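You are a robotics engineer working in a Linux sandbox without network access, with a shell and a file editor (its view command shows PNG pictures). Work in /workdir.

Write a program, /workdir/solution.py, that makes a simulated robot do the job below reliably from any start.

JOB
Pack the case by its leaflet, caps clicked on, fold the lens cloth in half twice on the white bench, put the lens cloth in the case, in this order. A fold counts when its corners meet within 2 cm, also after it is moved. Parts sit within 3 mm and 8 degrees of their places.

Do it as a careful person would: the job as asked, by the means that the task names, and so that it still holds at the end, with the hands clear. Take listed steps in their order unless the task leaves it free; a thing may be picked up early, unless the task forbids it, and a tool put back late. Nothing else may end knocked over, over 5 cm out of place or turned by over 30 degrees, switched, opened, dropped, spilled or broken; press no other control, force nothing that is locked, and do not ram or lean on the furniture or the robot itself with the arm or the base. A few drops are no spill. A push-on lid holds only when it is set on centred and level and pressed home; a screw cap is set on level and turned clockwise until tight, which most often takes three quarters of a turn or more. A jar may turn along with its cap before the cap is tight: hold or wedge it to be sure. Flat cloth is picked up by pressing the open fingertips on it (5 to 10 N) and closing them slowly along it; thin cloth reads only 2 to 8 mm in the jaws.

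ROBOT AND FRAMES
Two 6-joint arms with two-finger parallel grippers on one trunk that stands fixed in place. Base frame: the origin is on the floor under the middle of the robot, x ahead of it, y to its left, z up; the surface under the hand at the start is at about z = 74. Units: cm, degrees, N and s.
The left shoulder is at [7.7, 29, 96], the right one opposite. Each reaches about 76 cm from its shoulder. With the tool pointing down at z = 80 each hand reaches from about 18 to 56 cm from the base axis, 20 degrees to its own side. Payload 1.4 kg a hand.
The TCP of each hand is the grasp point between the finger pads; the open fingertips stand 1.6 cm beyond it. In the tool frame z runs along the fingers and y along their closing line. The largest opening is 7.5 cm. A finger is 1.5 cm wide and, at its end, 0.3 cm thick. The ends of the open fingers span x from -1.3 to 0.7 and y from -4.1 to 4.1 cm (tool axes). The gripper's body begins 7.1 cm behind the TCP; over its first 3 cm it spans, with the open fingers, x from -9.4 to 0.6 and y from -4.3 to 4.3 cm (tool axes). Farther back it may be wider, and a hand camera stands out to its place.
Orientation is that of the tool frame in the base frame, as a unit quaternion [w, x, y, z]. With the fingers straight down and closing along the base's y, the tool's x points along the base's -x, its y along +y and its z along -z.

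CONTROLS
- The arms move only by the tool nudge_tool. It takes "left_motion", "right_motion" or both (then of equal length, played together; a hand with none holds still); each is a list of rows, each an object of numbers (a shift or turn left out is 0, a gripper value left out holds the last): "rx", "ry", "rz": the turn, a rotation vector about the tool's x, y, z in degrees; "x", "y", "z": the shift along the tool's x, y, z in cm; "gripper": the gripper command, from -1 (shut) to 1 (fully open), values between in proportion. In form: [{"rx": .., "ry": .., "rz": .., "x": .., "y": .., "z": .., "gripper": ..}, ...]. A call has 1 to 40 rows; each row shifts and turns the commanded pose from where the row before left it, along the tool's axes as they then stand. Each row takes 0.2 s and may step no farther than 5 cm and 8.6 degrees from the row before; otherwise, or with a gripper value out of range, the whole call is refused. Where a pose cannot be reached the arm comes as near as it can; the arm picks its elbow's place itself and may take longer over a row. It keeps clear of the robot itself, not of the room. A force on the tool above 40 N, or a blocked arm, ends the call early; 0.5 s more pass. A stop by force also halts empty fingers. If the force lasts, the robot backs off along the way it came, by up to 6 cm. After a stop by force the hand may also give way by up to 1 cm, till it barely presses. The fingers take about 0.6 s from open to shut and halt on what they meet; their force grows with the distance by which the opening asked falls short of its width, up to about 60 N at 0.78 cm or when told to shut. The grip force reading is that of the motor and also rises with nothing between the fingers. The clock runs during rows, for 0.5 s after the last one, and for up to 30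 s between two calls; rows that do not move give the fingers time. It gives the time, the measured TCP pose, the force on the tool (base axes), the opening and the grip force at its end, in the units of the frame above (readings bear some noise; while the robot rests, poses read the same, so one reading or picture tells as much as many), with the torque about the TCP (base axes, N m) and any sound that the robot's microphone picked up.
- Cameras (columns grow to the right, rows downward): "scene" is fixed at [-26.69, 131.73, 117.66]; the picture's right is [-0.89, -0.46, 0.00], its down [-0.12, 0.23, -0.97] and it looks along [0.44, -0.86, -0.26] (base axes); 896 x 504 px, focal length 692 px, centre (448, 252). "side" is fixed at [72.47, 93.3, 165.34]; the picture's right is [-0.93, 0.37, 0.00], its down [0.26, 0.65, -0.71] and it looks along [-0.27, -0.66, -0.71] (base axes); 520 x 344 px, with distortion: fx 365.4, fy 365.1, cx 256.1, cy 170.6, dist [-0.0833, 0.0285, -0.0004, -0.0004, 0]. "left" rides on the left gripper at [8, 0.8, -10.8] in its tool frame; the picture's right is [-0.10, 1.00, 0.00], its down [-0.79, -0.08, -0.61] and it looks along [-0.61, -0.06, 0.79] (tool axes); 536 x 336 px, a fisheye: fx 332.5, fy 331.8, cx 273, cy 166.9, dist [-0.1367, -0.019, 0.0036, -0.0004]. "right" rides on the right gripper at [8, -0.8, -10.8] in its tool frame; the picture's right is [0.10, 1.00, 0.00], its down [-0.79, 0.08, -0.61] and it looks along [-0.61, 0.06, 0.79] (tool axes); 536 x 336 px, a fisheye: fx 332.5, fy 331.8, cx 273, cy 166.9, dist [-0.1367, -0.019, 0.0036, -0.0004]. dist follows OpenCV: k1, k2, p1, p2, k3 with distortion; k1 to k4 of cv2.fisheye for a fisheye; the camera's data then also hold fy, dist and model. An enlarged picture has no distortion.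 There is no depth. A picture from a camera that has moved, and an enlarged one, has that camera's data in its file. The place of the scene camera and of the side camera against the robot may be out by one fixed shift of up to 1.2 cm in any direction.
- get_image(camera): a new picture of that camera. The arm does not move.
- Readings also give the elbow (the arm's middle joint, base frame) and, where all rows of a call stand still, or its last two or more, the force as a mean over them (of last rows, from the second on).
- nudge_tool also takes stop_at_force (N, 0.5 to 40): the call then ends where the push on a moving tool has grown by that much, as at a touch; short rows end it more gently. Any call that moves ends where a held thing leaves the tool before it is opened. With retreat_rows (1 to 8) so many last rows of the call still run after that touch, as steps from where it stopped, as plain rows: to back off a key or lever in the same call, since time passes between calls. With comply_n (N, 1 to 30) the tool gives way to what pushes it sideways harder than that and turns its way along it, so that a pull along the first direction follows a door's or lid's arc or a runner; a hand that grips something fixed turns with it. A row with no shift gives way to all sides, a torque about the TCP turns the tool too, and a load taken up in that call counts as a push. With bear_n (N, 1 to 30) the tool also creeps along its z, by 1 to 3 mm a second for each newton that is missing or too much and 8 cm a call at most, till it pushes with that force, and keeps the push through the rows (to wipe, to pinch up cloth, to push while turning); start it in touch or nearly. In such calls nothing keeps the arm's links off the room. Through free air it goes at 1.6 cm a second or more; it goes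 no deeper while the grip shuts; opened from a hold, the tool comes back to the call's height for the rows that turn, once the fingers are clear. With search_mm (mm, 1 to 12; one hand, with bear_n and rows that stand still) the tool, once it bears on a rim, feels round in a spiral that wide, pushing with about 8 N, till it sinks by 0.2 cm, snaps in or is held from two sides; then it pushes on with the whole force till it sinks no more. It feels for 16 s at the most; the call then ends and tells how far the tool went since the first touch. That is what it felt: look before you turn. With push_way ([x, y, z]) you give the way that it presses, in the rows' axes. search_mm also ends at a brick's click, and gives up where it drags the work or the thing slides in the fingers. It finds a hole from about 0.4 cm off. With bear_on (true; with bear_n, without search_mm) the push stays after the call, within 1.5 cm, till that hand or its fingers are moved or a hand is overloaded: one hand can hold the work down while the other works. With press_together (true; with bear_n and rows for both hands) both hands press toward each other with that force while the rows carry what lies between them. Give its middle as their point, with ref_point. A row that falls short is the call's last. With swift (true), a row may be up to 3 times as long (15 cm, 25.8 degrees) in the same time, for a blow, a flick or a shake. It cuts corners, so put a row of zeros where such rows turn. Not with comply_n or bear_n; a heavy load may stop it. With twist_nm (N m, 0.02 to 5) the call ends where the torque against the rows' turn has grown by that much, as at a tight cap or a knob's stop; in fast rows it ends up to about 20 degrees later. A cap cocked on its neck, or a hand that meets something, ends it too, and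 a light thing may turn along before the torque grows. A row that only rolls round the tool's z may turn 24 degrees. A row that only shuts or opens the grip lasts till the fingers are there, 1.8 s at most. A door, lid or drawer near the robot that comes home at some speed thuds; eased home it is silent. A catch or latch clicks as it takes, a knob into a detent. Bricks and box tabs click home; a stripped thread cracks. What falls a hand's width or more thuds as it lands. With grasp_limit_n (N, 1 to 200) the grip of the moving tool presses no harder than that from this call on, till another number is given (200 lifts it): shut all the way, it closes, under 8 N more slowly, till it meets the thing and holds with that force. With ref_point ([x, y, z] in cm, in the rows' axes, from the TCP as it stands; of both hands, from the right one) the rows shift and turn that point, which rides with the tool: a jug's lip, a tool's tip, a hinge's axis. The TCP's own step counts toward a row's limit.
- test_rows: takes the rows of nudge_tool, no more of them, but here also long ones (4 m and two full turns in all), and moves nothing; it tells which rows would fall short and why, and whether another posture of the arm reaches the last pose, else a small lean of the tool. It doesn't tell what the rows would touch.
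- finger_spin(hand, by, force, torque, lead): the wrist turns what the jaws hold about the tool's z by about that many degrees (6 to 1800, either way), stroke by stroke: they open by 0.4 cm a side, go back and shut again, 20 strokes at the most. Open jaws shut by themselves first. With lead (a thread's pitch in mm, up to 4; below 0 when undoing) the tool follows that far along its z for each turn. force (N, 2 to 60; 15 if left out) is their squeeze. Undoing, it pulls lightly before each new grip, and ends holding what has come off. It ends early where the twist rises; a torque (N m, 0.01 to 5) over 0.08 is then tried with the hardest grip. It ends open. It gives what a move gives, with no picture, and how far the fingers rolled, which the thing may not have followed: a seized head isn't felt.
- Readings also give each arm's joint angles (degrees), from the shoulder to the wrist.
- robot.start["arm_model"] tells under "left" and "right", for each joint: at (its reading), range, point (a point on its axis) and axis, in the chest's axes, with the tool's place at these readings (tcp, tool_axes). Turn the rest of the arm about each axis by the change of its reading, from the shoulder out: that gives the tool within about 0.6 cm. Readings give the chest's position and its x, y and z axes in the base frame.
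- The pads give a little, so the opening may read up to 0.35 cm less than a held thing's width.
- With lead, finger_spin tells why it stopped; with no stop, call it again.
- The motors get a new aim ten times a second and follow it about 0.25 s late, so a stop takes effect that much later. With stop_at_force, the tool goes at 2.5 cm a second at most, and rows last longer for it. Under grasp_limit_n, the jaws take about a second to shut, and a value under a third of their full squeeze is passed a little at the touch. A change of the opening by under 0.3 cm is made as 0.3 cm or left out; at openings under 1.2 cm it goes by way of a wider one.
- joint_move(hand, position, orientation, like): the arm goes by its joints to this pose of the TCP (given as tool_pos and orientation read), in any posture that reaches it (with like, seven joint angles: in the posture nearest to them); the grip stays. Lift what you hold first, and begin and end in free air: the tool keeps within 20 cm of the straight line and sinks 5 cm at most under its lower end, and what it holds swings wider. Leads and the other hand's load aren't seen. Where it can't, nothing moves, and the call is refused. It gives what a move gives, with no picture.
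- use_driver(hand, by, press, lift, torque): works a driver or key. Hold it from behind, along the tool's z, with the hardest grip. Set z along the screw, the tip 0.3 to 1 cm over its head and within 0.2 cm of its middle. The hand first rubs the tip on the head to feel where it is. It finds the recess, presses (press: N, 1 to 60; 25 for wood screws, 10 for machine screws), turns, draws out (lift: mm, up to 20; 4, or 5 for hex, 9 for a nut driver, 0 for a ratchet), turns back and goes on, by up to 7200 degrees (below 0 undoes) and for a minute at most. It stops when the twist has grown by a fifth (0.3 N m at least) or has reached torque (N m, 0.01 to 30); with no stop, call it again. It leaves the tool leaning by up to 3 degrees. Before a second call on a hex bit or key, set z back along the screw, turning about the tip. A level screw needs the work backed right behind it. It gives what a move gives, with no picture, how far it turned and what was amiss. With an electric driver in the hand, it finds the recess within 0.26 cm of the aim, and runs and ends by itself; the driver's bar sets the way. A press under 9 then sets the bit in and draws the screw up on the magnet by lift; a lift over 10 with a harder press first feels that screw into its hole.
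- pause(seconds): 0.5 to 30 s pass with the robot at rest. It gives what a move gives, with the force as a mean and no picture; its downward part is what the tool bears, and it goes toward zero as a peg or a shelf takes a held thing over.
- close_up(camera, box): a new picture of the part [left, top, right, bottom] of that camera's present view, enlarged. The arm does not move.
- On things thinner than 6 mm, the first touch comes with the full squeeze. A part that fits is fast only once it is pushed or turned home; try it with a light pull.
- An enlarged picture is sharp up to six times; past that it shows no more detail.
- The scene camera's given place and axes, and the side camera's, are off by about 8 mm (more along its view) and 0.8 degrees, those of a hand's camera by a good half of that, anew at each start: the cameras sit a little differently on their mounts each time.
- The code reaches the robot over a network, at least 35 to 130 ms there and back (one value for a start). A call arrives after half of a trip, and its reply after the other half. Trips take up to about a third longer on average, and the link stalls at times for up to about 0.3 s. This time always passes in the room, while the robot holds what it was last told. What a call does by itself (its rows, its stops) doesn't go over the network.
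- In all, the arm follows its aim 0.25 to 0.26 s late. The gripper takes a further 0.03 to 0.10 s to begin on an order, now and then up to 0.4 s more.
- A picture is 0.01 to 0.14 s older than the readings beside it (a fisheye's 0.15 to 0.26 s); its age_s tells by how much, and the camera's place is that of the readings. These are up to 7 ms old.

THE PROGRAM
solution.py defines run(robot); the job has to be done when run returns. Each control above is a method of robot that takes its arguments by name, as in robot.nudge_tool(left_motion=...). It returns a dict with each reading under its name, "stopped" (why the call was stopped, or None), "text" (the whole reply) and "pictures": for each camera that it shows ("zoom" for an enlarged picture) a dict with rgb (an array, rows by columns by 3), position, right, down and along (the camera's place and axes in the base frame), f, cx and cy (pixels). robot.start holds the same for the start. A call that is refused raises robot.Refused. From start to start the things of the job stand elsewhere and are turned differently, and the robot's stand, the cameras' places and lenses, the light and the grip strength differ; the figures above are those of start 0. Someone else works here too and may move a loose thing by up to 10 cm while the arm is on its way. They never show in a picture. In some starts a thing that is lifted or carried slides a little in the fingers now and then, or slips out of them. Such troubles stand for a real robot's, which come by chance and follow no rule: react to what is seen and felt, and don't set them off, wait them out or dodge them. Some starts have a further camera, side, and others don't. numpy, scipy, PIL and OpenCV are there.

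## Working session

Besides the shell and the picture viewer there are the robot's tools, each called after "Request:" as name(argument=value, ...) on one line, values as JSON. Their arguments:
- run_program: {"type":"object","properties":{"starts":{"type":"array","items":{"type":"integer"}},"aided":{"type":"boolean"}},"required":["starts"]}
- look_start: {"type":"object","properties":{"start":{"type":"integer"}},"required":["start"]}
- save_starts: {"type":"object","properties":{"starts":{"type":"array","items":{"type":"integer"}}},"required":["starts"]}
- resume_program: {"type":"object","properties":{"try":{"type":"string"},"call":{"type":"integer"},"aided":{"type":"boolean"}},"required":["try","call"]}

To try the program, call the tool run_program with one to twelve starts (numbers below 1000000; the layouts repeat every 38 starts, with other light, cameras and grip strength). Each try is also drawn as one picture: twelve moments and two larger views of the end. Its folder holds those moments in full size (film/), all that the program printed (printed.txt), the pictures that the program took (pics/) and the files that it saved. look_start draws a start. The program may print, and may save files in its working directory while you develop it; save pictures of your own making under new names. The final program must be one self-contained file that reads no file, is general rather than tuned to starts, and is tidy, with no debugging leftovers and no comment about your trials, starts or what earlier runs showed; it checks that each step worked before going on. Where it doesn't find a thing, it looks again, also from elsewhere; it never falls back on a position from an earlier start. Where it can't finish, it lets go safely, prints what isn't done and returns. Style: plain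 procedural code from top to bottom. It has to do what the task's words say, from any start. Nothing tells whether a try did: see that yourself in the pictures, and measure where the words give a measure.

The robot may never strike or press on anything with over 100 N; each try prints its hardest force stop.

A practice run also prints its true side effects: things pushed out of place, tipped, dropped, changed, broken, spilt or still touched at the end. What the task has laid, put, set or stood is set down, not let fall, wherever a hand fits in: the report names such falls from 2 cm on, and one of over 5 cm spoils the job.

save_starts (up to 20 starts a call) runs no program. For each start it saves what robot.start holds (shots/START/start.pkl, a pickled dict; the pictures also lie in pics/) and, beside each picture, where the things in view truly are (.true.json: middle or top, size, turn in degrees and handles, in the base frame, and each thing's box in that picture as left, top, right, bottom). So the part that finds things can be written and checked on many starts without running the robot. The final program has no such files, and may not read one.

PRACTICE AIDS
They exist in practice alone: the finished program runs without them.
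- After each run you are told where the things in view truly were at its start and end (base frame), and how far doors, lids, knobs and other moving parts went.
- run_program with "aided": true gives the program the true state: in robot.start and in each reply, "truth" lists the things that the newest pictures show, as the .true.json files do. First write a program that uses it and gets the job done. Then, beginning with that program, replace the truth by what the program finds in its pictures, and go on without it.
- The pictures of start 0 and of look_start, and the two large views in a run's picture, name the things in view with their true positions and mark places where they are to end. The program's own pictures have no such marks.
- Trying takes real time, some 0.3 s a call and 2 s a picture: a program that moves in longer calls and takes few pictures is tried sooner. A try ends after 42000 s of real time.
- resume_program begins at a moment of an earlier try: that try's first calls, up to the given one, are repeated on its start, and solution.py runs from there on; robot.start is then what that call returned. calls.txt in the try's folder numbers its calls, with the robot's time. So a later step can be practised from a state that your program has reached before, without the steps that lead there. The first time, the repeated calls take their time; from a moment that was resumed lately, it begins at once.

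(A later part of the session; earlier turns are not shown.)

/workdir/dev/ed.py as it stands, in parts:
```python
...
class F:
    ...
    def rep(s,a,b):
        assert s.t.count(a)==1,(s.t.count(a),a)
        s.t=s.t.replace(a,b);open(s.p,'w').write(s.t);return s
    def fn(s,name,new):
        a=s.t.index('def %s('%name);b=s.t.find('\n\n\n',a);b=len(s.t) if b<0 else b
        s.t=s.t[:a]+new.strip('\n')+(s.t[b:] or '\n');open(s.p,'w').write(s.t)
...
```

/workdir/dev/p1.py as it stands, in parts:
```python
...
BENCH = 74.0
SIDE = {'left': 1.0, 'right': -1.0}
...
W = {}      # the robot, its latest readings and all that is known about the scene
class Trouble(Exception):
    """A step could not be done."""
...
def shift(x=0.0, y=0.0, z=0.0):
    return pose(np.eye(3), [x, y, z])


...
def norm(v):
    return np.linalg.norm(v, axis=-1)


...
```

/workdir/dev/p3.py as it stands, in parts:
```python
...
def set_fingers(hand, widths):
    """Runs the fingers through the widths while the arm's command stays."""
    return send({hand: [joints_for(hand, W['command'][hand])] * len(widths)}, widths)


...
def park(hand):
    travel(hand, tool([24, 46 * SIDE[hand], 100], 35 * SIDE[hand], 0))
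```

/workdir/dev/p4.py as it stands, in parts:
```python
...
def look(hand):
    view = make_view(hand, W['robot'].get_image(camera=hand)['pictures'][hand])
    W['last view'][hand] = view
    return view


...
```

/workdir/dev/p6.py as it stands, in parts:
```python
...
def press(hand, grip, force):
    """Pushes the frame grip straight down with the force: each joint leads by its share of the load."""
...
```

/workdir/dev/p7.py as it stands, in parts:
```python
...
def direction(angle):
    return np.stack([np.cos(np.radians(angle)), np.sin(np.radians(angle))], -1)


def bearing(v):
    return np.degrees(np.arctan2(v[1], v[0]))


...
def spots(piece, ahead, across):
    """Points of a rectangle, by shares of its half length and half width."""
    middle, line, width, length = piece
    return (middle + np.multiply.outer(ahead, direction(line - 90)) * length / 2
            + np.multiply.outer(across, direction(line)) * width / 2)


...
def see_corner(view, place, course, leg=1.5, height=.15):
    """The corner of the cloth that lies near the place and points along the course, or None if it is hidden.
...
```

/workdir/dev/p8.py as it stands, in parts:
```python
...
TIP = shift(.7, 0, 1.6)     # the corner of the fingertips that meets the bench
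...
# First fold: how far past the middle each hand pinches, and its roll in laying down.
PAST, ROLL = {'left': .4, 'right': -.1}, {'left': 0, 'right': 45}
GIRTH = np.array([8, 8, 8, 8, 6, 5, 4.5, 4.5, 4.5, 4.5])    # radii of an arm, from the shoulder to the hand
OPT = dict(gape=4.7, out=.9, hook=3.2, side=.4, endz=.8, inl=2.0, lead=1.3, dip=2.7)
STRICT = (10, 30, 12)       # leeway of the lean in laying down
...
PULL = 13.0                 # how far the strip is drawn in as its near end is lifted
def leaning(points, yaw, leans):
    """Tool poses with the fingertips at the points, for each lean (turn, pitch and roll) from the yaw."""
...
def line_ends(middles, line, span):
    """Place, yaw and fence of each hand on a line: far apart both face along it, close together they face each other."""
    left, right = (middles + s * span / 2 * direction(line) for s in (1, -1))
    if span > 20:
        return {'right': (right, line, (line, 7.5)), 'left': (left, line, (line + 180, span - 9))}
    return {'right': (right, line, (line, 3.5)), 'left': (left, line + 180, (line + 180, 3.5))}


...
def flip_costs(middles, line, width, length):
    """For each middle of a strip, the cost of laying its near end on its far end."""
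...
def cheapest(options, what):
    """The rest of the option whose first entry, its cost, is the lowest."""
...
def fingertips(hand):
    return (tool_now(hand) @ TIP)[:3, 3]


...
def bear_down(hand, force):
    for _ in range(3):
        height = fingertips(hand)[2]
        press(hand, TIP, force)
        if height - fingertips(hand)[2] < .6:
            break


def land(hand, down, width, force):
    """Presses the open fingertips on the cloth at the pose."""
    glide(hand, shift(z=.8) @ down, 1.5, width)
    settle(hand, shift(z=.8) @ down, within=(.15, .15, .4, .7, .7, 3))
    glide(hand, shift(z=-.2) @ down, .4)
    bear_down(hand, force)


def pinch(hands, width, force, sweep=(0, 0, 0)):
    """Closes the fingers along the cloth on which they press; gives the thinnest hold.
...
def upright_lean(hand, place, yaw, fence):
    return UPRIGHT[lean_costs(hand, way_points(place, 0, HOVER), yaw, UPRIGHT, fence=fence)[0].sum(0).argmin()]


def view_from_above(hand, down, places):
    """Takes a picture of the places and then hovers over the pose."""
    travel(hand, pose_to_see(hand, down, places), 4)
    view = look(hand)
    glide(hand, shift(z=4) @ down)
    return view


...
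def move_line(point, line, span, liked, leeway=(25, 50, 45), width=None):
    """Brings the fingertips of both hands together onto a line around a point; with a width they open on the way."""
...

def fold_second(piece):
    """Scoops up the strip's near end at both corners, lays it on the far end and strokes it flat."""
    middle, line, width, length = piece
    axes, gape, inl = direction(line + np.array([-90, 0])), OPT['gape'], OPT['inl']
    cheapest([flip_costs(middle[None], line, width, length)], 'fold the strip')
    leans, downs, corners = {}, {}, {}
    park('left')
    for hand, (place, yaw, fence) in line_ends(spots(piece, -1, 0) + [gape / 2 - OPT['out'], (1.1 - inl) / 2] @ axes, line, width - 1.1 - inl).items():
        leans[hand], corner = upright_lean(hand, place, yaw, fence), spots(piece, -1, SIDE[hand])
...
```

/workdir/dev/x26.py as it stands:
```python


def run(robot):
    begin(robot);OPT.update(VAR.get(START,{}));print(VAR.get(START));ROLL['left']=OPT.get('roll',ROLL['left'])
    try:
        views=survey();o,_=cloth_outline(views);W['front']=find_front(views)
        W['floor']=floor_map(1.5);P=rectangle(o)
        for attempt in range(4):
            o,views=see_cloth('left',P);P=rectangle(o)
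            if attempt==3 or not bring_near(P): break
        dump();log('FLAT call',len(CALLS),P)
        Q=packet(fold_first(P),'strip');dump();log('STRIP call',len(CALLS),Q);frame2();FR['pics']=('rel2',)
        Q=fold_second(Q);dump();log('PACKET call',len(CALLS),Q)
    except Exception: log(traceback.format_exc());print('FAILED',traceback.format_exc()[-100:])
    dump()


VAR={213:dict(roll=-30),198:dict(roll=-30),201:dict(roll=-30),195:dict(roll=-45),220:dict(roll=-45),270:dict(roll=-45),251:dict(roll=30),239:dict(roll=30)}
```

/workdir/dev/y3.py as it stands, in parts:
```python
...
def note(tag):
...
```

```bash
cd /workdir/dev; cp p8.py p8_v7.py; cat ed.py; cat y2.py | head -30; python3 - <<'E'
from ed import F
F('p8.py').fn('fold_second','''def scoop_end(piece):
    """Scoops up both layers of the strip's near end at its corners. Gives the leans and the left hand's inset."""
    _, line, width, _ = piece
    axes, gape, inl = direction(line + np.array([-90, 0])), OPT['gape'], OPT['inl']
    middle, span = spots(piece, -1, 0) + [gape / 2 - OPT['out'], (1.1 - inl) / 2] @ axes, width - 1.1 - inl
    leans, downs, corners = {}, {}, {}
    for attempt in range(4):
        park('left')
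        for hand, (place, yaw, fence) in line_ends(middle, line, span).items():
            leans[hand], corner = upright_lean(hand, place, yaw, fence), spots(piece, -1, SIDE[hand])
            down = leaning(np.r_[place, BENCH], yaw, leans[hand] + [0, 0, 3 * SIDE[hand]])[0]
            seen = see_corner(view_from_above(hand, down, [corner]), corner, line + 90 - 45 * SIDE[hand])
            note(('aim', hand, corner, seen))
            corners[hand] = corner if seen is None else seen
            downs[hand] = shift(*corners[hand] - corner) @ down
        for hand, down in downs.items():
            land(hand, down, gape, 6 + attempt)
        inset = (corners['left'] - fingertips('left')[:2]) @ axes[1]
        note('landed2')
        thinnest = pinch(SIDE, gape, 6 + attempt, np.r_[axes[0], 0])
        note('shut2')
        if thinnest > .178 - .01 * attempt and max(map(opening, SIDE)) < .7 + .1 * attempt and attempt >= OPT.get('again', 0):
            return leans, inset
        left, right = fingertips('left'), fingertips('right')
        for back, z in (3.5, .4), (4.5, 5):
            move_line(np.r_[(left + right)[:2] / 2 - back * axes[0], BENCH + z], bearing(left - right), norm(left - right), leans, STRICT, 3)
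            note('flat2')
    raise Trouble('the hands do not get both layers of the cloth')


def fold_second(piece):
    """Lays the strip's near end on its far end and strokes it flat."""
    middle, line, width, length = piece
    axes = direction(line + np.array([-90, 0]))
    cheapest([flip_costs(middle[None], line, width, length)], 'fold the strip')
    leans, inset = scoop_end(piece)
    start, across = (fingertips('left') + fingertips('right'))[:2] / 2, (fingertips('left') - fingertips('right'))[:2]
    span, turn = norm(across) - .2, 0
    for along, z in (.9, 3), (-6, 13), (-3, 10.5):
        move_line(np.r_[start + along * axes[0], BENCH + z], bearing(across), span, leans)
    note('way2')
    far = spots(piece, 1, 1) + [-PULL, 1.3] @ axes
    for along, aside, z in (-5, 1.5, 5), (-2.5, 1.5, 2.7), (0, .5, 1.8), (0, 0, OPT['endz']):
        end = far + [along - OPT['hook'], aside - inset - OPT['side']] @ axes - span / 2 * direction(line + turn)
        move_line(np.r_[end, BENCH + z], line + turn, span, leans, STRICT)
        seen = see_corner(look('left'), far, line - 45) if aside else None
        note(('aim', 'far', far, seen, inset))
        far = far if seen is None else seen
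        other = see_corner(look('right'), far - width * axes[1], line - 135, height=1.2) if aside and not along else None
        turn = turn if other is None else np.clip(bearing(far - other) - line, -6, 6)
    note('laid2')
    for along, z in (4.4, .7), (4.4, 3):
        move_line(np.r_[end + along * axes[0], BENCH + z], line + turn, span, leans, STRICT, 3.4)
        note('stroked2')
    end = end + OPT['outward'] * axes[1]
    for along, z in (-1, 3), (-1, .8), (OPT['dip'] - 1.85, .6), (OPT['dip'] - 1.85, -.2):
        move_line(np.r_[end + along * axes[0], BENCH + z], line + turn, span, leans, STRICT, 3.4)
    bear_down('left', 6)
    note('borne2')
    widths = np.linspace(3.4, 3.4 - OPT['nip'], 5)
    set_fingers('left', widths[1:])
    note('nipped2')
    set_fingers('left', widths[-2::-1] if OPT['reopen'] else widths[-1:])
    press('left', TIP, 0)
    note('opened2')
    move_line(np.r_[end + (OPT['dip'] - 1.85) * axes[0], BENCH + 7], line + turn, span, leans)
    note('rel2')
    park('right')
    W['active'] = 'left'
    return far - [length / 4, width / 2] @ axes, line, width, length / 2
''')
F('p8.py').rep("dip=2.7)","dip=2.7, outward=.6, nip=1.4, reopen=1)").rep("{'left': 0, 'right': 45}","{'left': 20, 'right': 45}")
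E
sed -i '/^VAR=/d' x26.py; cat >> x26.py <<'E'
VAR={289:dict(reopen=0),274:dict(reopen=0),277:dict(reopen=0),271:dict(nip=2.0),296:dict(nip=2.0),346:dict(nip=2.0),327:dict(again=1),312:dict(again=1),315:dict(again=1)}
E
./b.sh y3.py x26.py; timeout 550 python3 mock.py 23 | tail -5; tail -5 /tmp/mock/log.txt
```

```text
import sys
class F:
    def __init__(s,p): s.p='/workdir/dev/'+p;s.t=open(s.p).read()
    def rep(s,a,b):
        assert s.t.count(a)==1,(s.t.count(a),a)
        s.t=s.t.replace(a,b);open(s.p,'w').write(s.t);return s
    def fn(s,name,new):
        a=s.t.index('def %s('%name);b=s.t.find('\n\n\n',a);b=len(s.t) if b<0 else b
        s.t=s.t[:a]+new.strip('\n')+(s.t[b:] or '\n');open(s.p,'w').write(s.t)
    def add(s,new): s.t=s.t.rstrip('\n')+'\n\n\n'+new.strip('\n')+'\n\n\n';open(s.p,'w').write(s.t)
FR={};H=['right'];V={};MOCK=os.getcwd().startswith('/tmp/mock')
def uv(tag,pic=False):
    r=true_cloth()
    if r is None: log(tag,'no truth');return
    c=r[:,:2]-r[:,:2].mean(0);d=norm(r[:,None]-r[None]);u=FR['u'];v=FR['v']
    if FR.get('follow'): u=unit(fingertips(W['active'])[:2]-r[:,:2].mean(0));v=np.array([-u[1],u[0]]);tag+=' %4d'%bearing(u)
    if pic: scenepic(tag,r.mean(0)+[0,0,5 if r[:,2].mean()>76 else 2],half=(90,80))
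    log(f'{tag:12s} u',(c@u).round(1),'v',(c@v).round(1),'z',(r[:,2]-74).round(1),'max',d.max().round(1) if d.max()<15 else np.array([d[0,3],d[1,2]]).round(1),'w',opening('left'),opening('right'),len(CALLS));return r
def note(tag):
    if type(tag)==tuple:
        if tag[0] in('fold','drag','cost') or tag[0]=='pair' and tag[1]>6: log(*tag)
    elif 'u' in FR:
        if tag in('pinched','step15','rel','nipped','dragged','left'): uv(tag)
        if tag=='pinched' and FR.get('second'): zoom('E',7,0,'left')
        if tag=='nipped': zoom('O',8,0,W['active'])
def vary(downs): return downs
def packet(P,tag,hand='left'):
    o,views=see_cloth(hand,P);Q=rectangle(o,P[1]);topdump(tag,views,o)
    return P if MOCK else Q
None
fold 1 gap 28.4 28.3 shear -0.5 -0.5
rel2 u [ 14.3 -13.8 -14.3  13.8] v [ 14.2  14.2 -14.2 -14.2] max 40.3
MOCK 23 done 81 calls 240 s sim 51 s real
borne2  u [28.6  0.5  0.  28.1] v [28.4 28.3  0.  -0. ] z [0.1 0.1 0.1 0.1] max 40.3 w 3.4 3.4 [ 9.2 17.   0. ] [-5.6 14.5 -0. ] 107
nipped2 u [28.6  0.5  0.  28.1] v [28.4 28.3  0.  -0. ] z [0.1 0.1 0.1 0.1] max 40.3 w 2.0 3.4 [ 9.2 17.   0. ] [-5.6 14.5 -0. ] 108
opened2 u [28.6  0.5  0.  28.1] v [28.4 28.3  0.  -0. ] z [0.1 0.1 0.1 0.1] max 40.3 w 3.4 3.4 [ 9.3 16.8  0. ] [-5.6 14.5 -0. ] 110
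rel2    u [28.6  0.5  0.  28.1] v [28.4 28.3  0.  -0. ] z [0.1 0.1 0.1 0.1] max 40.3 w 3.4 3.4 [ 8.8 15.8  6.9] [-5.6 14.5  6.9] 111
PACKET call 112 (array([42.23, 18.34]), 80, 13.966816902160645, 13.829456329345703)
```

Request:
run_program(starts=[289,274,277,271,296,346,327,312,315,309,334,384], aided=true)

```text
start 289: the program ran to its end; ended at 291 s after 153 calls; force stops 0; side effects: none; picture: runs/074_start289/film.png
truly, at the start (base frame, cm): polish tin middle [35.1, -39.2, 75.6], turned 99.0 degrees; eye loupe middle [44.4, -17.0, 75.8], turned 0.0 degrees; lens brush middle [43.0, -9.6, 77.8], turned -24.0 degrees; dust blower middle [37.4, -20.7, 78.6], turned -95.0 degrees; swab tube middle [32.8, -27.6, 77.5], turned -59.0 degrees; lens cleaner middle [43.8, -31.3, 78.1], turned 73.0 degrees; cleaner cap middle [41.1, 3.3, 75.3], turned -56.0 degrees; swab cap middle [33.9, 7.1, 74.7], turned -25.0 degrees; polish cap middle [33.4, -12.1, 74.6], turned 20.0 degrees; lens cloth middle [51.1, 27.5, 74.0], its own corners [[40.8, 45.5, 74.1], [33.4, 18.4, 74.1], [60.6, 10.4, 74.1], [68.1, 37.5, 74.1]], 100% lying open; white bench top [64.0, 3.5, 74.0], turned -90.0 degrees; case top [58.0, -20.9, 74.5], turned -90.0 degrees; blue case middle [58.0, -14.5, 75.2], turned -90.0 degrees
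truly, at the end (base frame, cm): polish tin middle [35.1, -39.2, 75.6], turned 99.0 degrees; eye loupe middle [44.4, -17.0, 75.8], turned 0.0 degrees; lens brush middle [43.0, -9.6, 77.8], turned -24.0 degrees; dust blower middle [37.4, -20.7, 78.6], turned -95.0 degrees; swab tube middle [32.8, -27.6, 77.5], turned -59.0 degrees; lens cleaner middle [43.8, -31.3, 78.1], turned 73.0 degrees; cleaner cap middle [41.1, 3.3, 75.3], turned -56.0 degrees; swab cap middle [33.9, 7.1, 74.7], turned -25.0 degrees; polish cap middle [33.4, -12.1, 74.6], turned 20.0 degrees; lens cloth middle [44.4, 19.9, 74.4], its own corners [[51.8, 25.4, 74.2], [52.4, 25.3, 74.4], [51.3, 26.6, 74.7], [50.5, 24.8, 74.0]], 29% lying open; white bench top [64.0, 3.5, 74.0], turned -90.0 degrees; case top [58.0, -20.9, 74.5], turned -90.0 degrees; blue case middle [58.0, -14.5, 75.2], turned -90.0 degrees
{'reopen': 0}
fold 1 gap 0.4 -0.3 shear -0.4 -0.5
rel2 u [ 0.3  0.9 -0.4 -0.8] v [-0.1 -0.   1.  -0.9] max 2.1

start 274: the program ran to its end; ended at 284 s after 142 calls; force stops 0; side effects: none; picture: runs/074_start274/film.png
truly, at the start (base frame, cm): polish tin middle [41.1, -10.8, 75.6], turned -3.0 degrees; eye loupe middle [34.8, -17.7, 75.8], turned 104.0 degrees; lens brush middle [42.3, -1.6, 77.8], turned 65.0 degrees; dust blower middle [47.3, -39.2, 78.6], turned 63.0 degrees; swab tube middle [33.3, -25.3, 77.5], turned -130.0 degrees; lens cleaner middle [42.4, -24.7, 78.1], turned -38.0 degrees; cleaner cap middle [41.7, 9.1, 75.3], turned -91.0 degrees; swab cap middle [32.6, 3.0, 74.7], turned 162.0 degrees; polish cap middle [43.9, -18.2, 74.6], turned 85.0 degrees; lens cloth middle [54.9, 33.3, 74.0], its own corners [[37.9, 45.0, 74.1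], [43.1, 17.3, 74.1], [71.0, 22.0, 74.1], [65.9, 49.7, 74.1]], 100% lying open; white bench top [64.0, 8.5, 74.0], turned -90.0 degrees; case top [58.0, -15.9, 74.5], turned -90.0 degrees
truly, at the end (base frame, cm): polish tin middle [41.1, -10.8, 75.6], turned -3.0 degrees; eye loupe middle [34.8, -17.7, 75.8], turned 104.0 degrees; lens brush middle [42.3, -1.6, 77.8], turned 65.0 degrees; dust blower middle [47.3, -39.2, 78.6], turned 63.0 degrees; swab tube middle [33.3, -25.3, 77.5], turned -130.0 degrees; lens cleaner middle [42.4, -24.7, 78.1], turned -38.0 degrees; cleaner cap middle [41.7, 9.1, 75.3], turned -91.0 degrees; swab cap middle [32.6, 3.0, 74.7], turned 162.0 degrees; polish cap middle [43.9, -18.2, 74.6], turned 85.0 degrees; lens cloth middle [41.7, 24.0, 74.4], its own corners [[47.9, 30.8, 74.2], [48.6, 30.9, 74.9], [47.6, 31.3, 74.8], [47.2, 30.6, 74.1]], 27% lying open; white bench top [64.0, 8.5, 74.0], turned -90.0 degrees; case top [58.0, -15.9, 74.5], turned -90.0 degrees; blue case middle [58.0, -9.5, 75.2], turned -90.0 degrees
{'reopen': 0}
fold 1 gap -0.1 -0.1 shear -0.5 -0.5
rel2 u [ 0.1  0.8 -0.2 -0.6] v [-0.1  0.   0.4 -0.3] max 1.6

start 277: the program ran to its end; ended at 227 s after 127 calls; force stops 0; side effects: none; picture: runs/074_start277/film.png
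truly, at the start (base frame, cm): polish tin middle [38.0, -22.0, 75.6], turned -149.0 degrees; eye loupe middle [39.4, -46.9, 75.8], turned -65.0 degrees; lens brush middle [28.4, -19.5, 77.8], turned 173.0 degrees; dust blower middle [30.0, -39.6, 78.6], turned -156.0 degrees; swab tube middle [38.0, -32.6, 77.5], turned -173.0 degrees; lens cleaner middle [34.2, -14.1, 78.1], turned 105.0 degrees; cleaner cap middle [33.0, -5.1, 75.3], turned 153.0 degrees; swab cap middle [38.8, -6.2, 74.7], turned -56.0 degrees; polish cap middle [29.2, -28.3, 74.6], turned 79.0 degrees; lens cloth middle [51.2, 20.3, 74.0], its own corners [[39.4, 37.3, 74.1], [34.4, 9.7, 74.1], [62.2, 4.1, 74.1], [67.3, 31.7, 74.1]], 100% lying open; white bench top [59.0, -6.5, 74.0], turned -90.0 degrees; case top [53.0, -30.9, 74.5], turned -90.0 degrees; blue case middle [53.0, -24.5, 75.2], turned -90.0 degrees
truly, at the end (base frame, cm): polish tin middle [38.0, -22.0, 75.6], turned -149.0 degrees; eye loupe middle [39.4, -46.9, 75.8], turned -65.0 degrees; lens brush middle [28.4, -19.5, 77.8], turned 173.0 degrees; dust blower middle [30.0, -39.6, 78.6], turned -156.0 degrees; swab tube middle [38.0, -32.6, 77.5], turned -173.0 degrees; lens cleaner middle [34.2, -14.1, 78.1], turned 105.0 degrees; cleaner cap middle [33.0, -5.1, 75.3], turned 153.0 degrees; swab cap middle [38.8, -6.2, 74.7], turned -56.0 degrees; polish cap middle [29.2, -28.3, 74.6], turned 79.0 degrees; lens cloth middle [41.6, 13.8, 74.4], its own corners [[46.3, 22.5, 74.1], [45.2, 22.5, 75.0], [43.8, 22.5, 75.4], [46.2, 21.1, 74.1]], 28% lying open; white bench top [59.0, -6.5, 74.0], turned -90.0 degrees; case top [53.0, -30.9, 74.5], turned -90.0 degrees; blue case middle [53.0, -24.5, 75.2], turned -90.0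 degrees
{'reopen': 0}
fold 1 gap 1.3 -0.3 shear -0.1 0.1
rel2 u [ 1.  -0.1 -1.5  0.7] v [ 0.2  0.4  0.6 -1.2] max 3.1

start 271: the program ran to its end; ended at 285 s after 142 calls; force stops 0; side effects: none; picture: runs/074_start271/film.png
truly, at the start (base frame, cm): polish tin middle [38.4, -30.8, 75.6], turned 38.0 degrees; eye loupe middle [37.1, -14.2, 75.8], turned -1.0 degrees; lens brush middle [30.1, -13.9, 77.8], turned -83.0 degrees; dust blower middle [44.8, -44.4, 78.6], turned 178.0 degrees; swab tube middle [28.4, -23.6, 77.5], turned 72.0 degrees; lens cleaner middle [37.7, -4.5, 78.1], turned 145.0 degrees; cleaner cap middle [31.8, 7.7, 75.3], turned 27.0 degrees; swab cap middle [33.0, 2.2, 74.7], turned 22.0 degrees; polish cap middle [36.9, -22.5, 74.6], turned -29.0 degrees; lens cloth middle [47.9, 27.9, 74.0], its own corners [[32.5, 41.6, 74.1], [34.2, 13.5, 74.1], [62.5, 14.7, 74.1], [60.8, 42.8, 74.1]], 100% lying open; white bench top [59.0, 3.5, 74.0], turned -90.0 degrees; case top [53.0, -20.9, 74.5], turned -90.0 degrees; blue case middle [53.0, -14.5, 75.2], turned -90.0 degrees
truly, at the end (base frame, cm): polish tin middle [38.4, -30.8, 75.6], turned 38.0 degrees; eye loupe middle [37.1, -14.2, 75.8], turned -1.0 degrees; lens brush middle [30.1, -13.9, 77.8], turned -83.0 degrees; dust blower middle [44.8, -44.4, 78.6], turned 178.0 degrees; swab tube middle [28.4, -23.6, 77.5], turned 72.0 degrees; lens cleaner middle [37.7, -4.5, 78.1], turned 145.0 degrees; cleaner cap middle [31.8, 7.7, 75.3], turned 27.0 degrees; swab cap middle [33.0, 2.2, 74.7], turned 22.0 degrees; polish cap middle [36.9, -22.5, 74.6], turned -29.0 degrees; lens cloth middle [41.9, 21.1, 74.4], its own corners [[50.5, 26.2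, 74.1], [50.1, 25.8, 74.3], [48.2, 27.1, 75.6], [49.0, 26.1, 74.1]], 27% lying open; white bench top [59.0, 3.5, 74.0], turned -90.0 degrees; case top [53.0, -20.9, 74.5], turned -90.0 degrees; blue case middle [53.0, -14.5, 75.2], turned -90.0 degrees; leaflet middle [76.2, -0.9, 87.3], turned -96.0 degrees
{'nip': 2.0}
fold 1 gap 0.0 -0.1 shear -0.6 -0.6
rel2 u [ 1.   0.7 -1.4 -0.4] v [ 0.1 -0.4  0.5 -0.3] max 2.9

start 296: the program ran to its end; ended at 239 s after 129 calls; force stops 0; side effects: none; picture: runs/074_start296/film.png
truly, at the start (base frame, cm): polish tin middle [40.2, -47.1, 75.6], turned -83.0 degrees; eye loupe middle [38.0, -30.1, 75.8], turned 155.0 degrees; lens brush middle [36.6, -22.4, 77.8], turned -58.0 degrees; dust blower middle [31.2, -43.0, 78.6], turned -77.0 degrees; swab tube middle [24.5, -21.0, 77.5], turned 141.0 degrees; lens cleaner middle [35.9, -13.5, 78.1], turned 143.0 degrees; cleaner cap middle [41.7, -3.4, 75.3], turned -29.0 degrees; swab cap middle [30.8, -3.3, 74.7], turned 1.0 degrees; polish cap middle [30.8, -22.9, 74.6], turned -96.0 degrees; lens cloth middle [46.5, 15.8, 74.0], its own corners [[27.8, 24.5, 74.1], [37.6, -1.7, 74.1], [64.3, 7.4, 74.1], [54.6, 33.8, 74.1]], 100% lying open; white bench top [59.0, -6.5, 74.0], turned -90.0 degrees; case top [53.0, -30.9, 74.5], turned -90.0 degrees; blue case middle [53.0, -24.5, 75.2], turned -90.0 degrees
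truly, at the end (base frame, cm): polish tin middle [40.2, -47.1, 75.6], turned -83.0 degrees; eye loupe middle [38.0, -30.1, 75.8], turned 155.0 degrees; lens brush middle [36.6, -22.4, 77.8], turned -58.0 degrees; dust blower middle [31.2, -43.0, 78.6], turned -77.0 degrees; swab tube middle [24.5, -21.0, 77.5], turned 141.0 degrees; lens cleaner middle [35.9, -13.5, 78.1], turned 143.0 degrees; cleaner cap middle [41.7, -3.4, 75.3], turned -29.0 degrees; swab cap middle [30.8, -3.3, 74.7], turned 1.0 degrees; polish cap middle [30.8, -22.9, 74.6], turned -96.0 degrees; lens cloth middle [39.8, 14.2, 74.4], its own corners [[44.8, 22.2, 74.1], [45.1, 22.6, 74.9], [43.5, 22.7, 75.0], [45.4, 20.3, 74.1]], 29% lying open; white bench top [59.0, -6.5, 74.0], turned -90.0 degrees; case top [53.0, -30.9, 74.5], turned -90.0 degrees; blue case middle [53.0, -24.5, 75.2], turned -90.0 degrees
{'nip': 2.0}
fold 1 gap 0.0 -0.2 shear -0.4 -0.5
rel2 u [ 0.1  0.5 -1.1  0.5] v [ 0.2  0.6  0.9 -1.7] max 3.2

start 346: the program ran to its end; ended at 241 s after 130 calls; force stops 0; side effects: none; picture: runs/074_start346/film.png
truly, at the start (base frame, cm): polish tin middle [31.2, -34.3, 75.6], turned -82.0 degrees; eye loupe middle [37.9, -22.4, 75.8], turned -93.0 degrees; lens brush middle [37.7, -28.2, 77.8], turned 51.0 degrees; dust blower middle [34.0, -43.2, 78.6], turned 106.0 degrees; swab tube middle [38.0, -8.8, 77.5], turned -84.0 degrees; lens cleaner middle [29.7, -26.4, 78.1], turned -116.0 degrees; cleaner cap middle [36.3, -3.0, 75.3], turned 171.0 degrees; swab cap middle [28.4, -4.0, 74.7], turned -64.0 degrees; polish cap middle [29.4, -19.3, 74.6], turned -78.0 degrees; lens cloth middle [47.6, 25.7, 74.0], its own corners [[33.2,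 40.5, 74.1], [32.8, 12.4, 74.1], [61.1, 11.4, 74.1], [61.6, 39.5, 74.1]], 100% lying open; white bench top [59.0, -1.5, 74.0], turned -90.0 degrees; case top [53.0, -25.9, 74.5], turned -90.0 degrees; blue case middle [53.0, -19.5, 75.2], turned -90.0 degrees
truly, at the end (base frame, cm): polish tin middle [31.2, -34.3, 75.6], turned -82.0 degrees; eye loupe middle [37.9, -22.4, 75.8], turned -93.0 degrees; lens brush middle [37.7, -28.2, 77.8], turned 51.0 degrees; dust blower middle [34.0, -43.2, 78.6], turned 106.0 degrees; swab tube middle [38.0, -8.8, 77.5], turned -84.0 degrees; lens cleaner middle [29.7, -26.4, 78.1], turned -116.0 degrees; cleaner cap middle [36.3, -3.0, 75.3], turned 171.0 degrees; swab cap middle [28.4, -4.0, 74.7], turned -64.0 degrees; polish cap middle [35.1, -16.3, 74.6], turned -78.0 degrees; lens cloth middle [39.2, 19.8, 74.4], its own corners [[40.0, 29.3, 74.2], [40.0, 29.5, 75.0], [39.1, 29.2, 75.0], [40.3, 28.1, 74.1]], 28% lying open; white bench top [59.0, -1.5, 74.0], turned -90.0 degrees; case top [53.0, -25.9, 74.5], turned -90.0 degrees
{'nip': 2.0}
fold 1 gap 1.1 -0.2 shear -0.2 -0.0
rel2 u [ 0.2  0.3 -0.7  0.1] v [ 0.2  0.4  0.4 -1. ] max 1.9

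start 327: the program ran to its end; ended at 284 s after 157 calls; force stops 0; side effects: none; picture: runs/074_start327/film.png
truly, at the start (base frame, cm): polish tin middle [35.1, -39.2, 75.6], turned 99.0 degrees; eye loupe middle [44.4, -17.0, 75.8], turned 0.0 degrees; lens brush middle [43.0, -9.6, 77.8], turned -24.0 degrees; dust blower middle [37.4, -20.7, 78.6], turned -95.0 degrees; swab tube middle [32.8, -27.6, 77.5], turned -59.0 degrees; lens cleaner middle [43.8, -31.3, 78.1], turned 73.0 degrees; cleaner cap middle [41.1, 3.3, 75.3], turned -56.0 degrees; swab cap middle [33.9, 7.1, 74.7], turned -25.0 degrees; polish cap middle [33.4, -12.1, 74.6], turned 20.0 degrees; lens cloth middle [51.1, 27.5, 74.0], its own corners [[40.8, 45.5, 74.1], [33.4, 18.4, 74.1], [60.6, 10.4, 74.1], [68.1, 37.5, 74.1]], 100% lying open; white bench top [64.0, 3.5, 74.0], turned -90.0 degrees; case top [58.0, -20.9, 74.5], turned -90.0 degrees; blue case middle [58.0, -14.5, 75.2], turned -90.0 degrees
truly, at the end (base frame, cm): polish tin middle [35.1, -39.2, 75.6], turned 99.0 degrees; eye loupe middle [44.4, -17.0, 75.8], turned 0.0 degrees; lens brush middle [43.0, -9.6, 77.8], turned -24.0 degrees; dust blower middle [37.4, -20.7, 78.6], turned -95.0 degrees; swab tube middle [32.8, -27.6, 77.5], turned -59.0 degrees; lens cleaner middle [43.8, -31.3, 78.1], turned 73.0 degrees; cleaner cap middle [41.1, 3.3, 75.3], turned -56.0 degrees; swab cap middle [33.9, 7.1, 74.7], turned -25.0 degrees; polish cap middle [33.4, -12.1, 74.6], turned 20.0 degrees; lens cloth middle [42.0, 19.2, 74.5], its own corners [[50.2, 23.9, 74.2], [49.9, 24.7, 75.1], [48.3, 25.2, 75.6], [49.5, 23.4, 74.1]], 28% lying open; white bench top [64.0, 3.5, 74.0],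 turned -90.0 degrees; case top [58.0, -20.9, 74.5], turned -90.0 degrees; blue case middle [58.0, -14.5, 75.2], turned -90.0 degrees
{'again': 1}
fold 1 gap 0.5 -0.1 shear -0.5 -0.4
rel2 u [ 0.8  0.3 -1.3  0.2] v [-0.2  0.5  0.6 -0.9] max 2.7

start 312: the program ran to its end; ended at 329 s after 167 calls; force stops 0; side effects: none; picture: runs/074_start312/film.png
truly, at the start (base frame, cm): polish tin middle [41.1, -10.8, 75.6], turned -3.0 degrees; eye loupe middle [34.8, -17.7, 75.8], turned 104.0 degrees; lens brush middle [42.3, -1.6, 77.8], turned 65.0 degrees; dust blower middle [47.3, -39.2, 78.6], turned 63.0 degrees; swab tube middle [33.3, -25.3, 77.5], turned -130.0 degrees; lens cleaner middle [42.4, -24.7, 78.1], turned -38.0 degrees; cleaner cap middle [41.7, 9.1, 75.3], turned -91.0 degrees; swab cap middle [32.6, 3.0, 74.7], turned 162.0 degrees; polish cap middle [43.9, -18.2, 74.6], turned 85.0 degrees; lens cloth middle [54.9, 33.3, 74.0], its own corners [[37.9, 45.0, 74.1], [43.1, 17.3, 74.1], [71.0, 22.0, 74.1], [65.9, 49.7, 74.1]], 100% lying open; white bench top [64.0, 8.5, 74.0], turned -90.0 degrees; case top [58.0, -15.9, 74.5], turned -90.0 degrees; blue case middle [58.0, -9.5, 75.2], turned -90.0 degrees
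truly, at the end (base frame, cm): polish tin middle [41.1, -10.8, 75.6], turned -3.0 degrees; eye loupe middle [34.8, -17.7, 75.8], turned 104.0 degrees; lens brush middle [42.3, -1.6, 77.8], turned 65.0 degrees; dust blower middle [47.3, -39.2, 78.6], turned 63.0 degrees; swab tube middle [33.3, -25.3, 77.5], turned -130.0 degrees; lens cleaner middle [42.4, -24.7, 78.1], turned -38.0 degrees; cleaner cap middle [41.7, 9.1, 75.3], turned -91.0 degrees; swab cap middle [32.6, 3.0, 74.7], turned 162.0 degrees; polish cap middle [43.9, -18.2, 74.6], turned 85.0 degrees; lens cloth middle [40.2, 22.9, 74.4], its own corners [[46.7, 29.7, 74.2], [46.6, 29.0, 75.1], [45.0, 30.2, 75.6], [45.9, 29.3, 74.1]], 29% lying open; white bench top [64.0, 8.5, 74.0], turned -90.0 degrees; case top [58.0, -15.9, 74.5], turned -90.0 degrees; blue case middle [58.0, -9.5, 75.2], turned -90.0 degrees
{'again': 1}
fold 1 gap -0.1 0.3 shear -0.7 -0.8
rel2 u [ 0.6  0.6 -1.1 -0.1] v [ 0.2 -0.5  0.6 -0.3] max 2.3

start 315: the program ran to its end; ended at 385 s after 208 calls; force stops 0; side effects: none; picture: runs/074_start315/film.png
truly, at the start (base frame, cm): polish tin middle [38.0, -22.0, 75.6], turned -149.0 degrees; eye loupe middle [39.4, -46.9, 75.8], turned -65.0 degrees; lens brush middle [28.4, -19.5, 77.8], turned 173.0 degrees; dust blower middle [30.0, -39.6, 78.6], turned -156.0 degrees; swab tube middle [38.0, -32.6, 77.5], turned -173.0 degrees; lens cleaner middle [34.2, -14.1, 78.1], turned 105.0 degrees; cleaner cap middle [33.0, -5.1, 75.3], turned 153.0 degrees; swab cap middle [38.8, -6.2, 74.7], turned -56.0 degrees; polish cap middle [29.2, -28.3, 74.6], turned 79.0 degrees; lens cloth middle [51.2, 20.3, 74.0], its own corners [[39.4, 37.3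, 74.1], [34.4, 9.7, 74.1], [62.2, 4.1, 74.1], [67.3, 31.7, 74.1]], 100% lying open; white bench top [59.0, -6.5, 74.0], turned -90.0 degrees; case top [53.0, -30.9, 74.5], turned -90.0 degrees; blue case middle [53.0, -24.5, 75.2], turned -90.0 degrees
truly, at the end (base frame, cm): polish tin middle [38.0, -22.0, 75.6], turned -149.0 degrees; eye loupe middle [39.4, -46.9, 75.8], turned -65.0 degrees; lens brush middle [28.4, -19.5, 77.8], turned 173.0 degrees; dust blower middle [30.0, -39.6, 78.6], turned -156.0 degrees; swab tube middle [38.0, -32.6, 77.5], turned -173.0 degrees; lens cleaner middle [34.2, -14.1, 78.1], turned 105.0 degrees; cleaner cap middle [33.0, -5.1, 75.3], turned 153.0 degrees; swab cap middle [38.8, -6.2, 74.7], turned -56.0 degrees; polish cap middle [29.2, -28.3, 74.6], turned 79.0 degrees; lens cloth middle [36.9, 14.8, 74.4], its own corners [[42.4, 19.9, 74.1], [45.1, 21.9, 75.5], [43.0, 22.7, 75.8], [42.5, 16.9, 74.1]], 30% lying open; white bench top [59.0, -6.5, 74.0], turned -90.0 degrees; case top [53.0, -30.9, 74.5], turned -90.0 degrees; blue case middle [53.0, -24.5, 75.2], turned -90.0 degrees
{'again': 1}
fold 1 gap 0.5 0.2 shear -0.6 -0.5
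rel2 u [-0.9  2.   0.  -1.2] v [-0.3  1.3  2.4 -3.3] max 6.1

start 309: the program ran to its end; ended at 270 s after 143 calls; force stops 0; side effects: none; picture: runs/074_start309/film.png
truly, at the start (base frame, cm): polish tin middle [38.4, -30.8, 75.6], turned 38.0 degrees; eye loupe middle [37.1, -14.2, 75.8], turned -1.0 degrees; lens brush middle [30.1, -13.9, 77.8], turned -83.0 degrees; dust blower middle [44.8, -44.4, 78.6], turned 178.0 degrees; swab tube middle [28.4, -23.6, 77.5], turned 72.0 degrees; lens cleaner middle [37.7, -4.5, 78.1], turned 145.0 degrees; cleaner cap middle [31.8, 7.7, 75.3], turned 27.0 degrees; swab cap middle [33.0, 2.2, 74.7], turned 22.0 degrees; polish cap middle [36.9, -22.5, 74.6], turned -29.0 degrees; lens cloth middle [47.9, 27.9, 74.0], its own corners [[32.5, 41.6, 74.1], [34.2, 13.5, 74.1], [62.5, 14.7, 74.1], [60.8, 42.8, 74.1]], 100% lying open; white bench top [59.0, 3.5, 74.0], turned -90.0 degrees; case top [53.0, -20.9, 74.5], turned -90.0 degrees; blue case middle [53.0, -14.5, 75.2], turned -90.0 degrees
truly, at the end (base frame, cm): polish tin middle [38.4, -30.8, 75.6], turned 38.0 degrees; eye loupe middle [37.1, -14.2, 75.8], turned -1.0 degrees; lens brush middle [30.1, -13.9, 77.8], turned -83.0 degrees; dust blower middle [44.8, -44.4, 78.6], turned 178.0 degrees; swab tube middle [28.4, -23.6, 77.5], turned 72.0 degrees; lens cleaner middle [37.7, -4.5, 78.1], turned 145.0 degrees; cleaner cap middle [31.8, 7.7, 75.3], turned 27.0 degrees; swab cap middle [33.0, 2.2, 74.7], turned 22.0 degrees; polish cap middle [36.9, -22.5, 74.6], turned -29.0 degrees; lens cloth middle [41.5, 20.7, 74.4], its own corners [[49.9, 26.1, 74.2], [49.5, 26.4, 74.3], [47.5, 26.4, 76.0], [48.7, 25.6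, 74.1]], 27% lying open; white bench top [59.0, 3.5, 74.0], turned -90.0 degrees; case top [53.0, -20.9, 74.5], turned -90.0 degrees; blue case middle [53.0, -14.5, 75.2], turned -90.0 degrees; leaflet middle [76.2, -0.9, 87.3], turned -96.0 degrees
None
fold 1 gap 0.1 0.2 shear -0.8 -0.7
rel2 u [ 1.   0.5 -1.4 -0.1] v [ 0.2  0.4  0.  -0.6] max 3.0

start 334: the program ran to its end; ended at 258 s after 135 calls; force stops 0; side effects: none; picture: runs/074_start334/film.png
truly, at the start (base frame, cm): polish tin middle [40.2, -47.1, 75.6], turned -83.0 degrees; eye loupe middle [38.0, -30.1, 75.8], turned 155.0 degrees; lens brush middle [36.6, -22.4, 77.8], turned -58.0 degrees; dust blower middle [31.2, -43.0, 78.6], turned -77.0 degrees; swab tube middle [24.5, -21.0, 77.5], turned 141.0 degrees; lens cleaner middle [35.8, -13.5, 78.1], turned 143.0 degrees; cleaner cap middle [41.7, -3.5, 75.3], turned -29.0 degrees; swab cap middle [30.8, -3.3, 74.7], turned 1.0 degrees; polish cap middle [30.8, -22.9, 74.6], turned -96.0 degrees; lens cloth middle [46.5, 15.8, 74.0], its own corners [[27.8, 24.5, 74.1], [37.6, -1.7, 74.1], [64.3, 7.4, 74.1], [54.6, 33.8, 74.1]], 100% lying open; white bench top [59.0, -6.5, 74.0], turned -90.0 degrees; case top [53.0, -30.9, 74.5], turned -90.0 degrees; blue case middle [53.0, -24.5, 75.2], turned -90.0 degrees
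truly, at the end (base frame, cm): polish tin middle [40.2, -47.1, 75.6], turned -83.0 degrees; eye loupe middle [38.0, -30.1, 75.8], turned 155.0 degrees; lens brush middle [36.6, -22.4, 77.8], turned -58.0 degrees; dust blower middle [31.2, -43.0, 78.6], turned -77.0 degrees; swab tube middle [24.5, -21.0, 77.5], turned 141.0 degrees; lens cleaner middle [35.8, -13.5, 78.1], turned 143.0 degrees; cleaner cap middle [41.7, -3.5, 75.3], turned -29.0 degrees; swab cap middle [30.8, -3.3, 74.7], turned 1.0 degrees; polish cap middle [30.8, -22.9, 74.6], turned -96.0 degrees; lens cloth middle [39.8, 12.5, 74.6], its own corners [[44.8, 20.3, 74.2], [45.4, 19.9, 75.1], [44.5, 20.5, 75.0], [44.7, 19.9, 74.1]], 27% lying open; white bench top [59.0, -6.5, 74.0], turned -90.0 degrees; case top [53.0, -30.9, 74.5], turned -90.0 degrees; blue case middle [53.0, -24.5, 75.2], turned -90.0 degrees
None
fold 1 gap -0.2 -0.3 shear -0.6 -0.7
rel2 u [-0.   0.5 -0.3 -0.2] v [ 0.2 -0.3  0.4 -0.2] max 1.2

start 384: the program ran to its end; ended at 254 s after 132 calls; force stops 0; side effects: none; picture: runs/074_start384/film.png
truly, at the start (base frame, cm): polish tin middle [31.2, -34.3, 75.6], turned -82.0 degrees; eye loupe middle [37.9, -22.4, 75.8], turned -93.0 degrees; lens brush middle [37.7, -28.2, 77.8], turned 51.0 degrees; dust blower middle [34.0, -43.2, 78.6], turned 106.0 degrees; swab tube middle [38.0, -8.8, 77.5], turned -84.0 degrees; lens cleaner middle [29.7, -26.4, 78.1], turned -116.0 degrees; cleaner cap middle [36.3, -3.0, 75.3], turned 171.0 degrees; swab cap middle [28.4, -4.0, 74.7], turned -64.0 degrees; polish cap middle [29.4, -19.3, 74.6], turned -78.0 degrees; lens cloth middle [47.6, 25.7, 74.0], its own corners [[33.2, 40.5, 74.1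], [32.8, 12.4, 74.1], [61.1, 11.4, 74.1], [61.6, 39.5, 74.1]], 100% lying open; white bench top [59.0, -1.5, 74.0], turned -90.0 degrees; case top [53.0, -25.9, 74.5], turned -90.0 degrees; blue case middle [53.0, -19.5, 75.2], turned -90.0 degrees
truly, at the end (base frame, cm): polish tin middle [31.2, -34.3, 75.6], turned -82.0 degrees; eye loupe middle [37.9, -22.4, 75.8], turned -93.0 degrees; lens brush middle [37.7, -28.2, 77.8], turned 51.0 degrees; dust blower middle [34.0, -43.2, 78.6], turned 106.0 degrees; swab tube middle [38.0, -8.8, 77.5], turned -84.0 degrees; lens cleaner middle [29.7, -26.4, 78.1], turned -116.0 degrees; cleaner cap middle [36.3, -3.0, 75.3], turned 171.0 degrees; swab cap middle [28.4, -4.0, 74.7], turned -64.0 degrees; polish cap middle [29.4, -19.3, 74.6], turned -78.0 degrees; lens cloth middle [38.3, 20.1, 74.5], its own corners [[39.9, 29.2, 74.2], [39.3, 29.9, 74.7], [38.8, 29.6, 75.4], [40.1, 28.2, 74.1]], 28% lying open; white bench top [59.0, -1.5, 74.0], turned -90.0 degrees; case top [53.0, -25.9, 74.5], turned -90.0 degrees
None
fold 1 gap 0.7 -0.0 shear -0.4 -0.3
rel2 u [ 0.3  0.  -0.6  0.2] v [-0.1  0.7  0.6 -1.2] max 2.3
```

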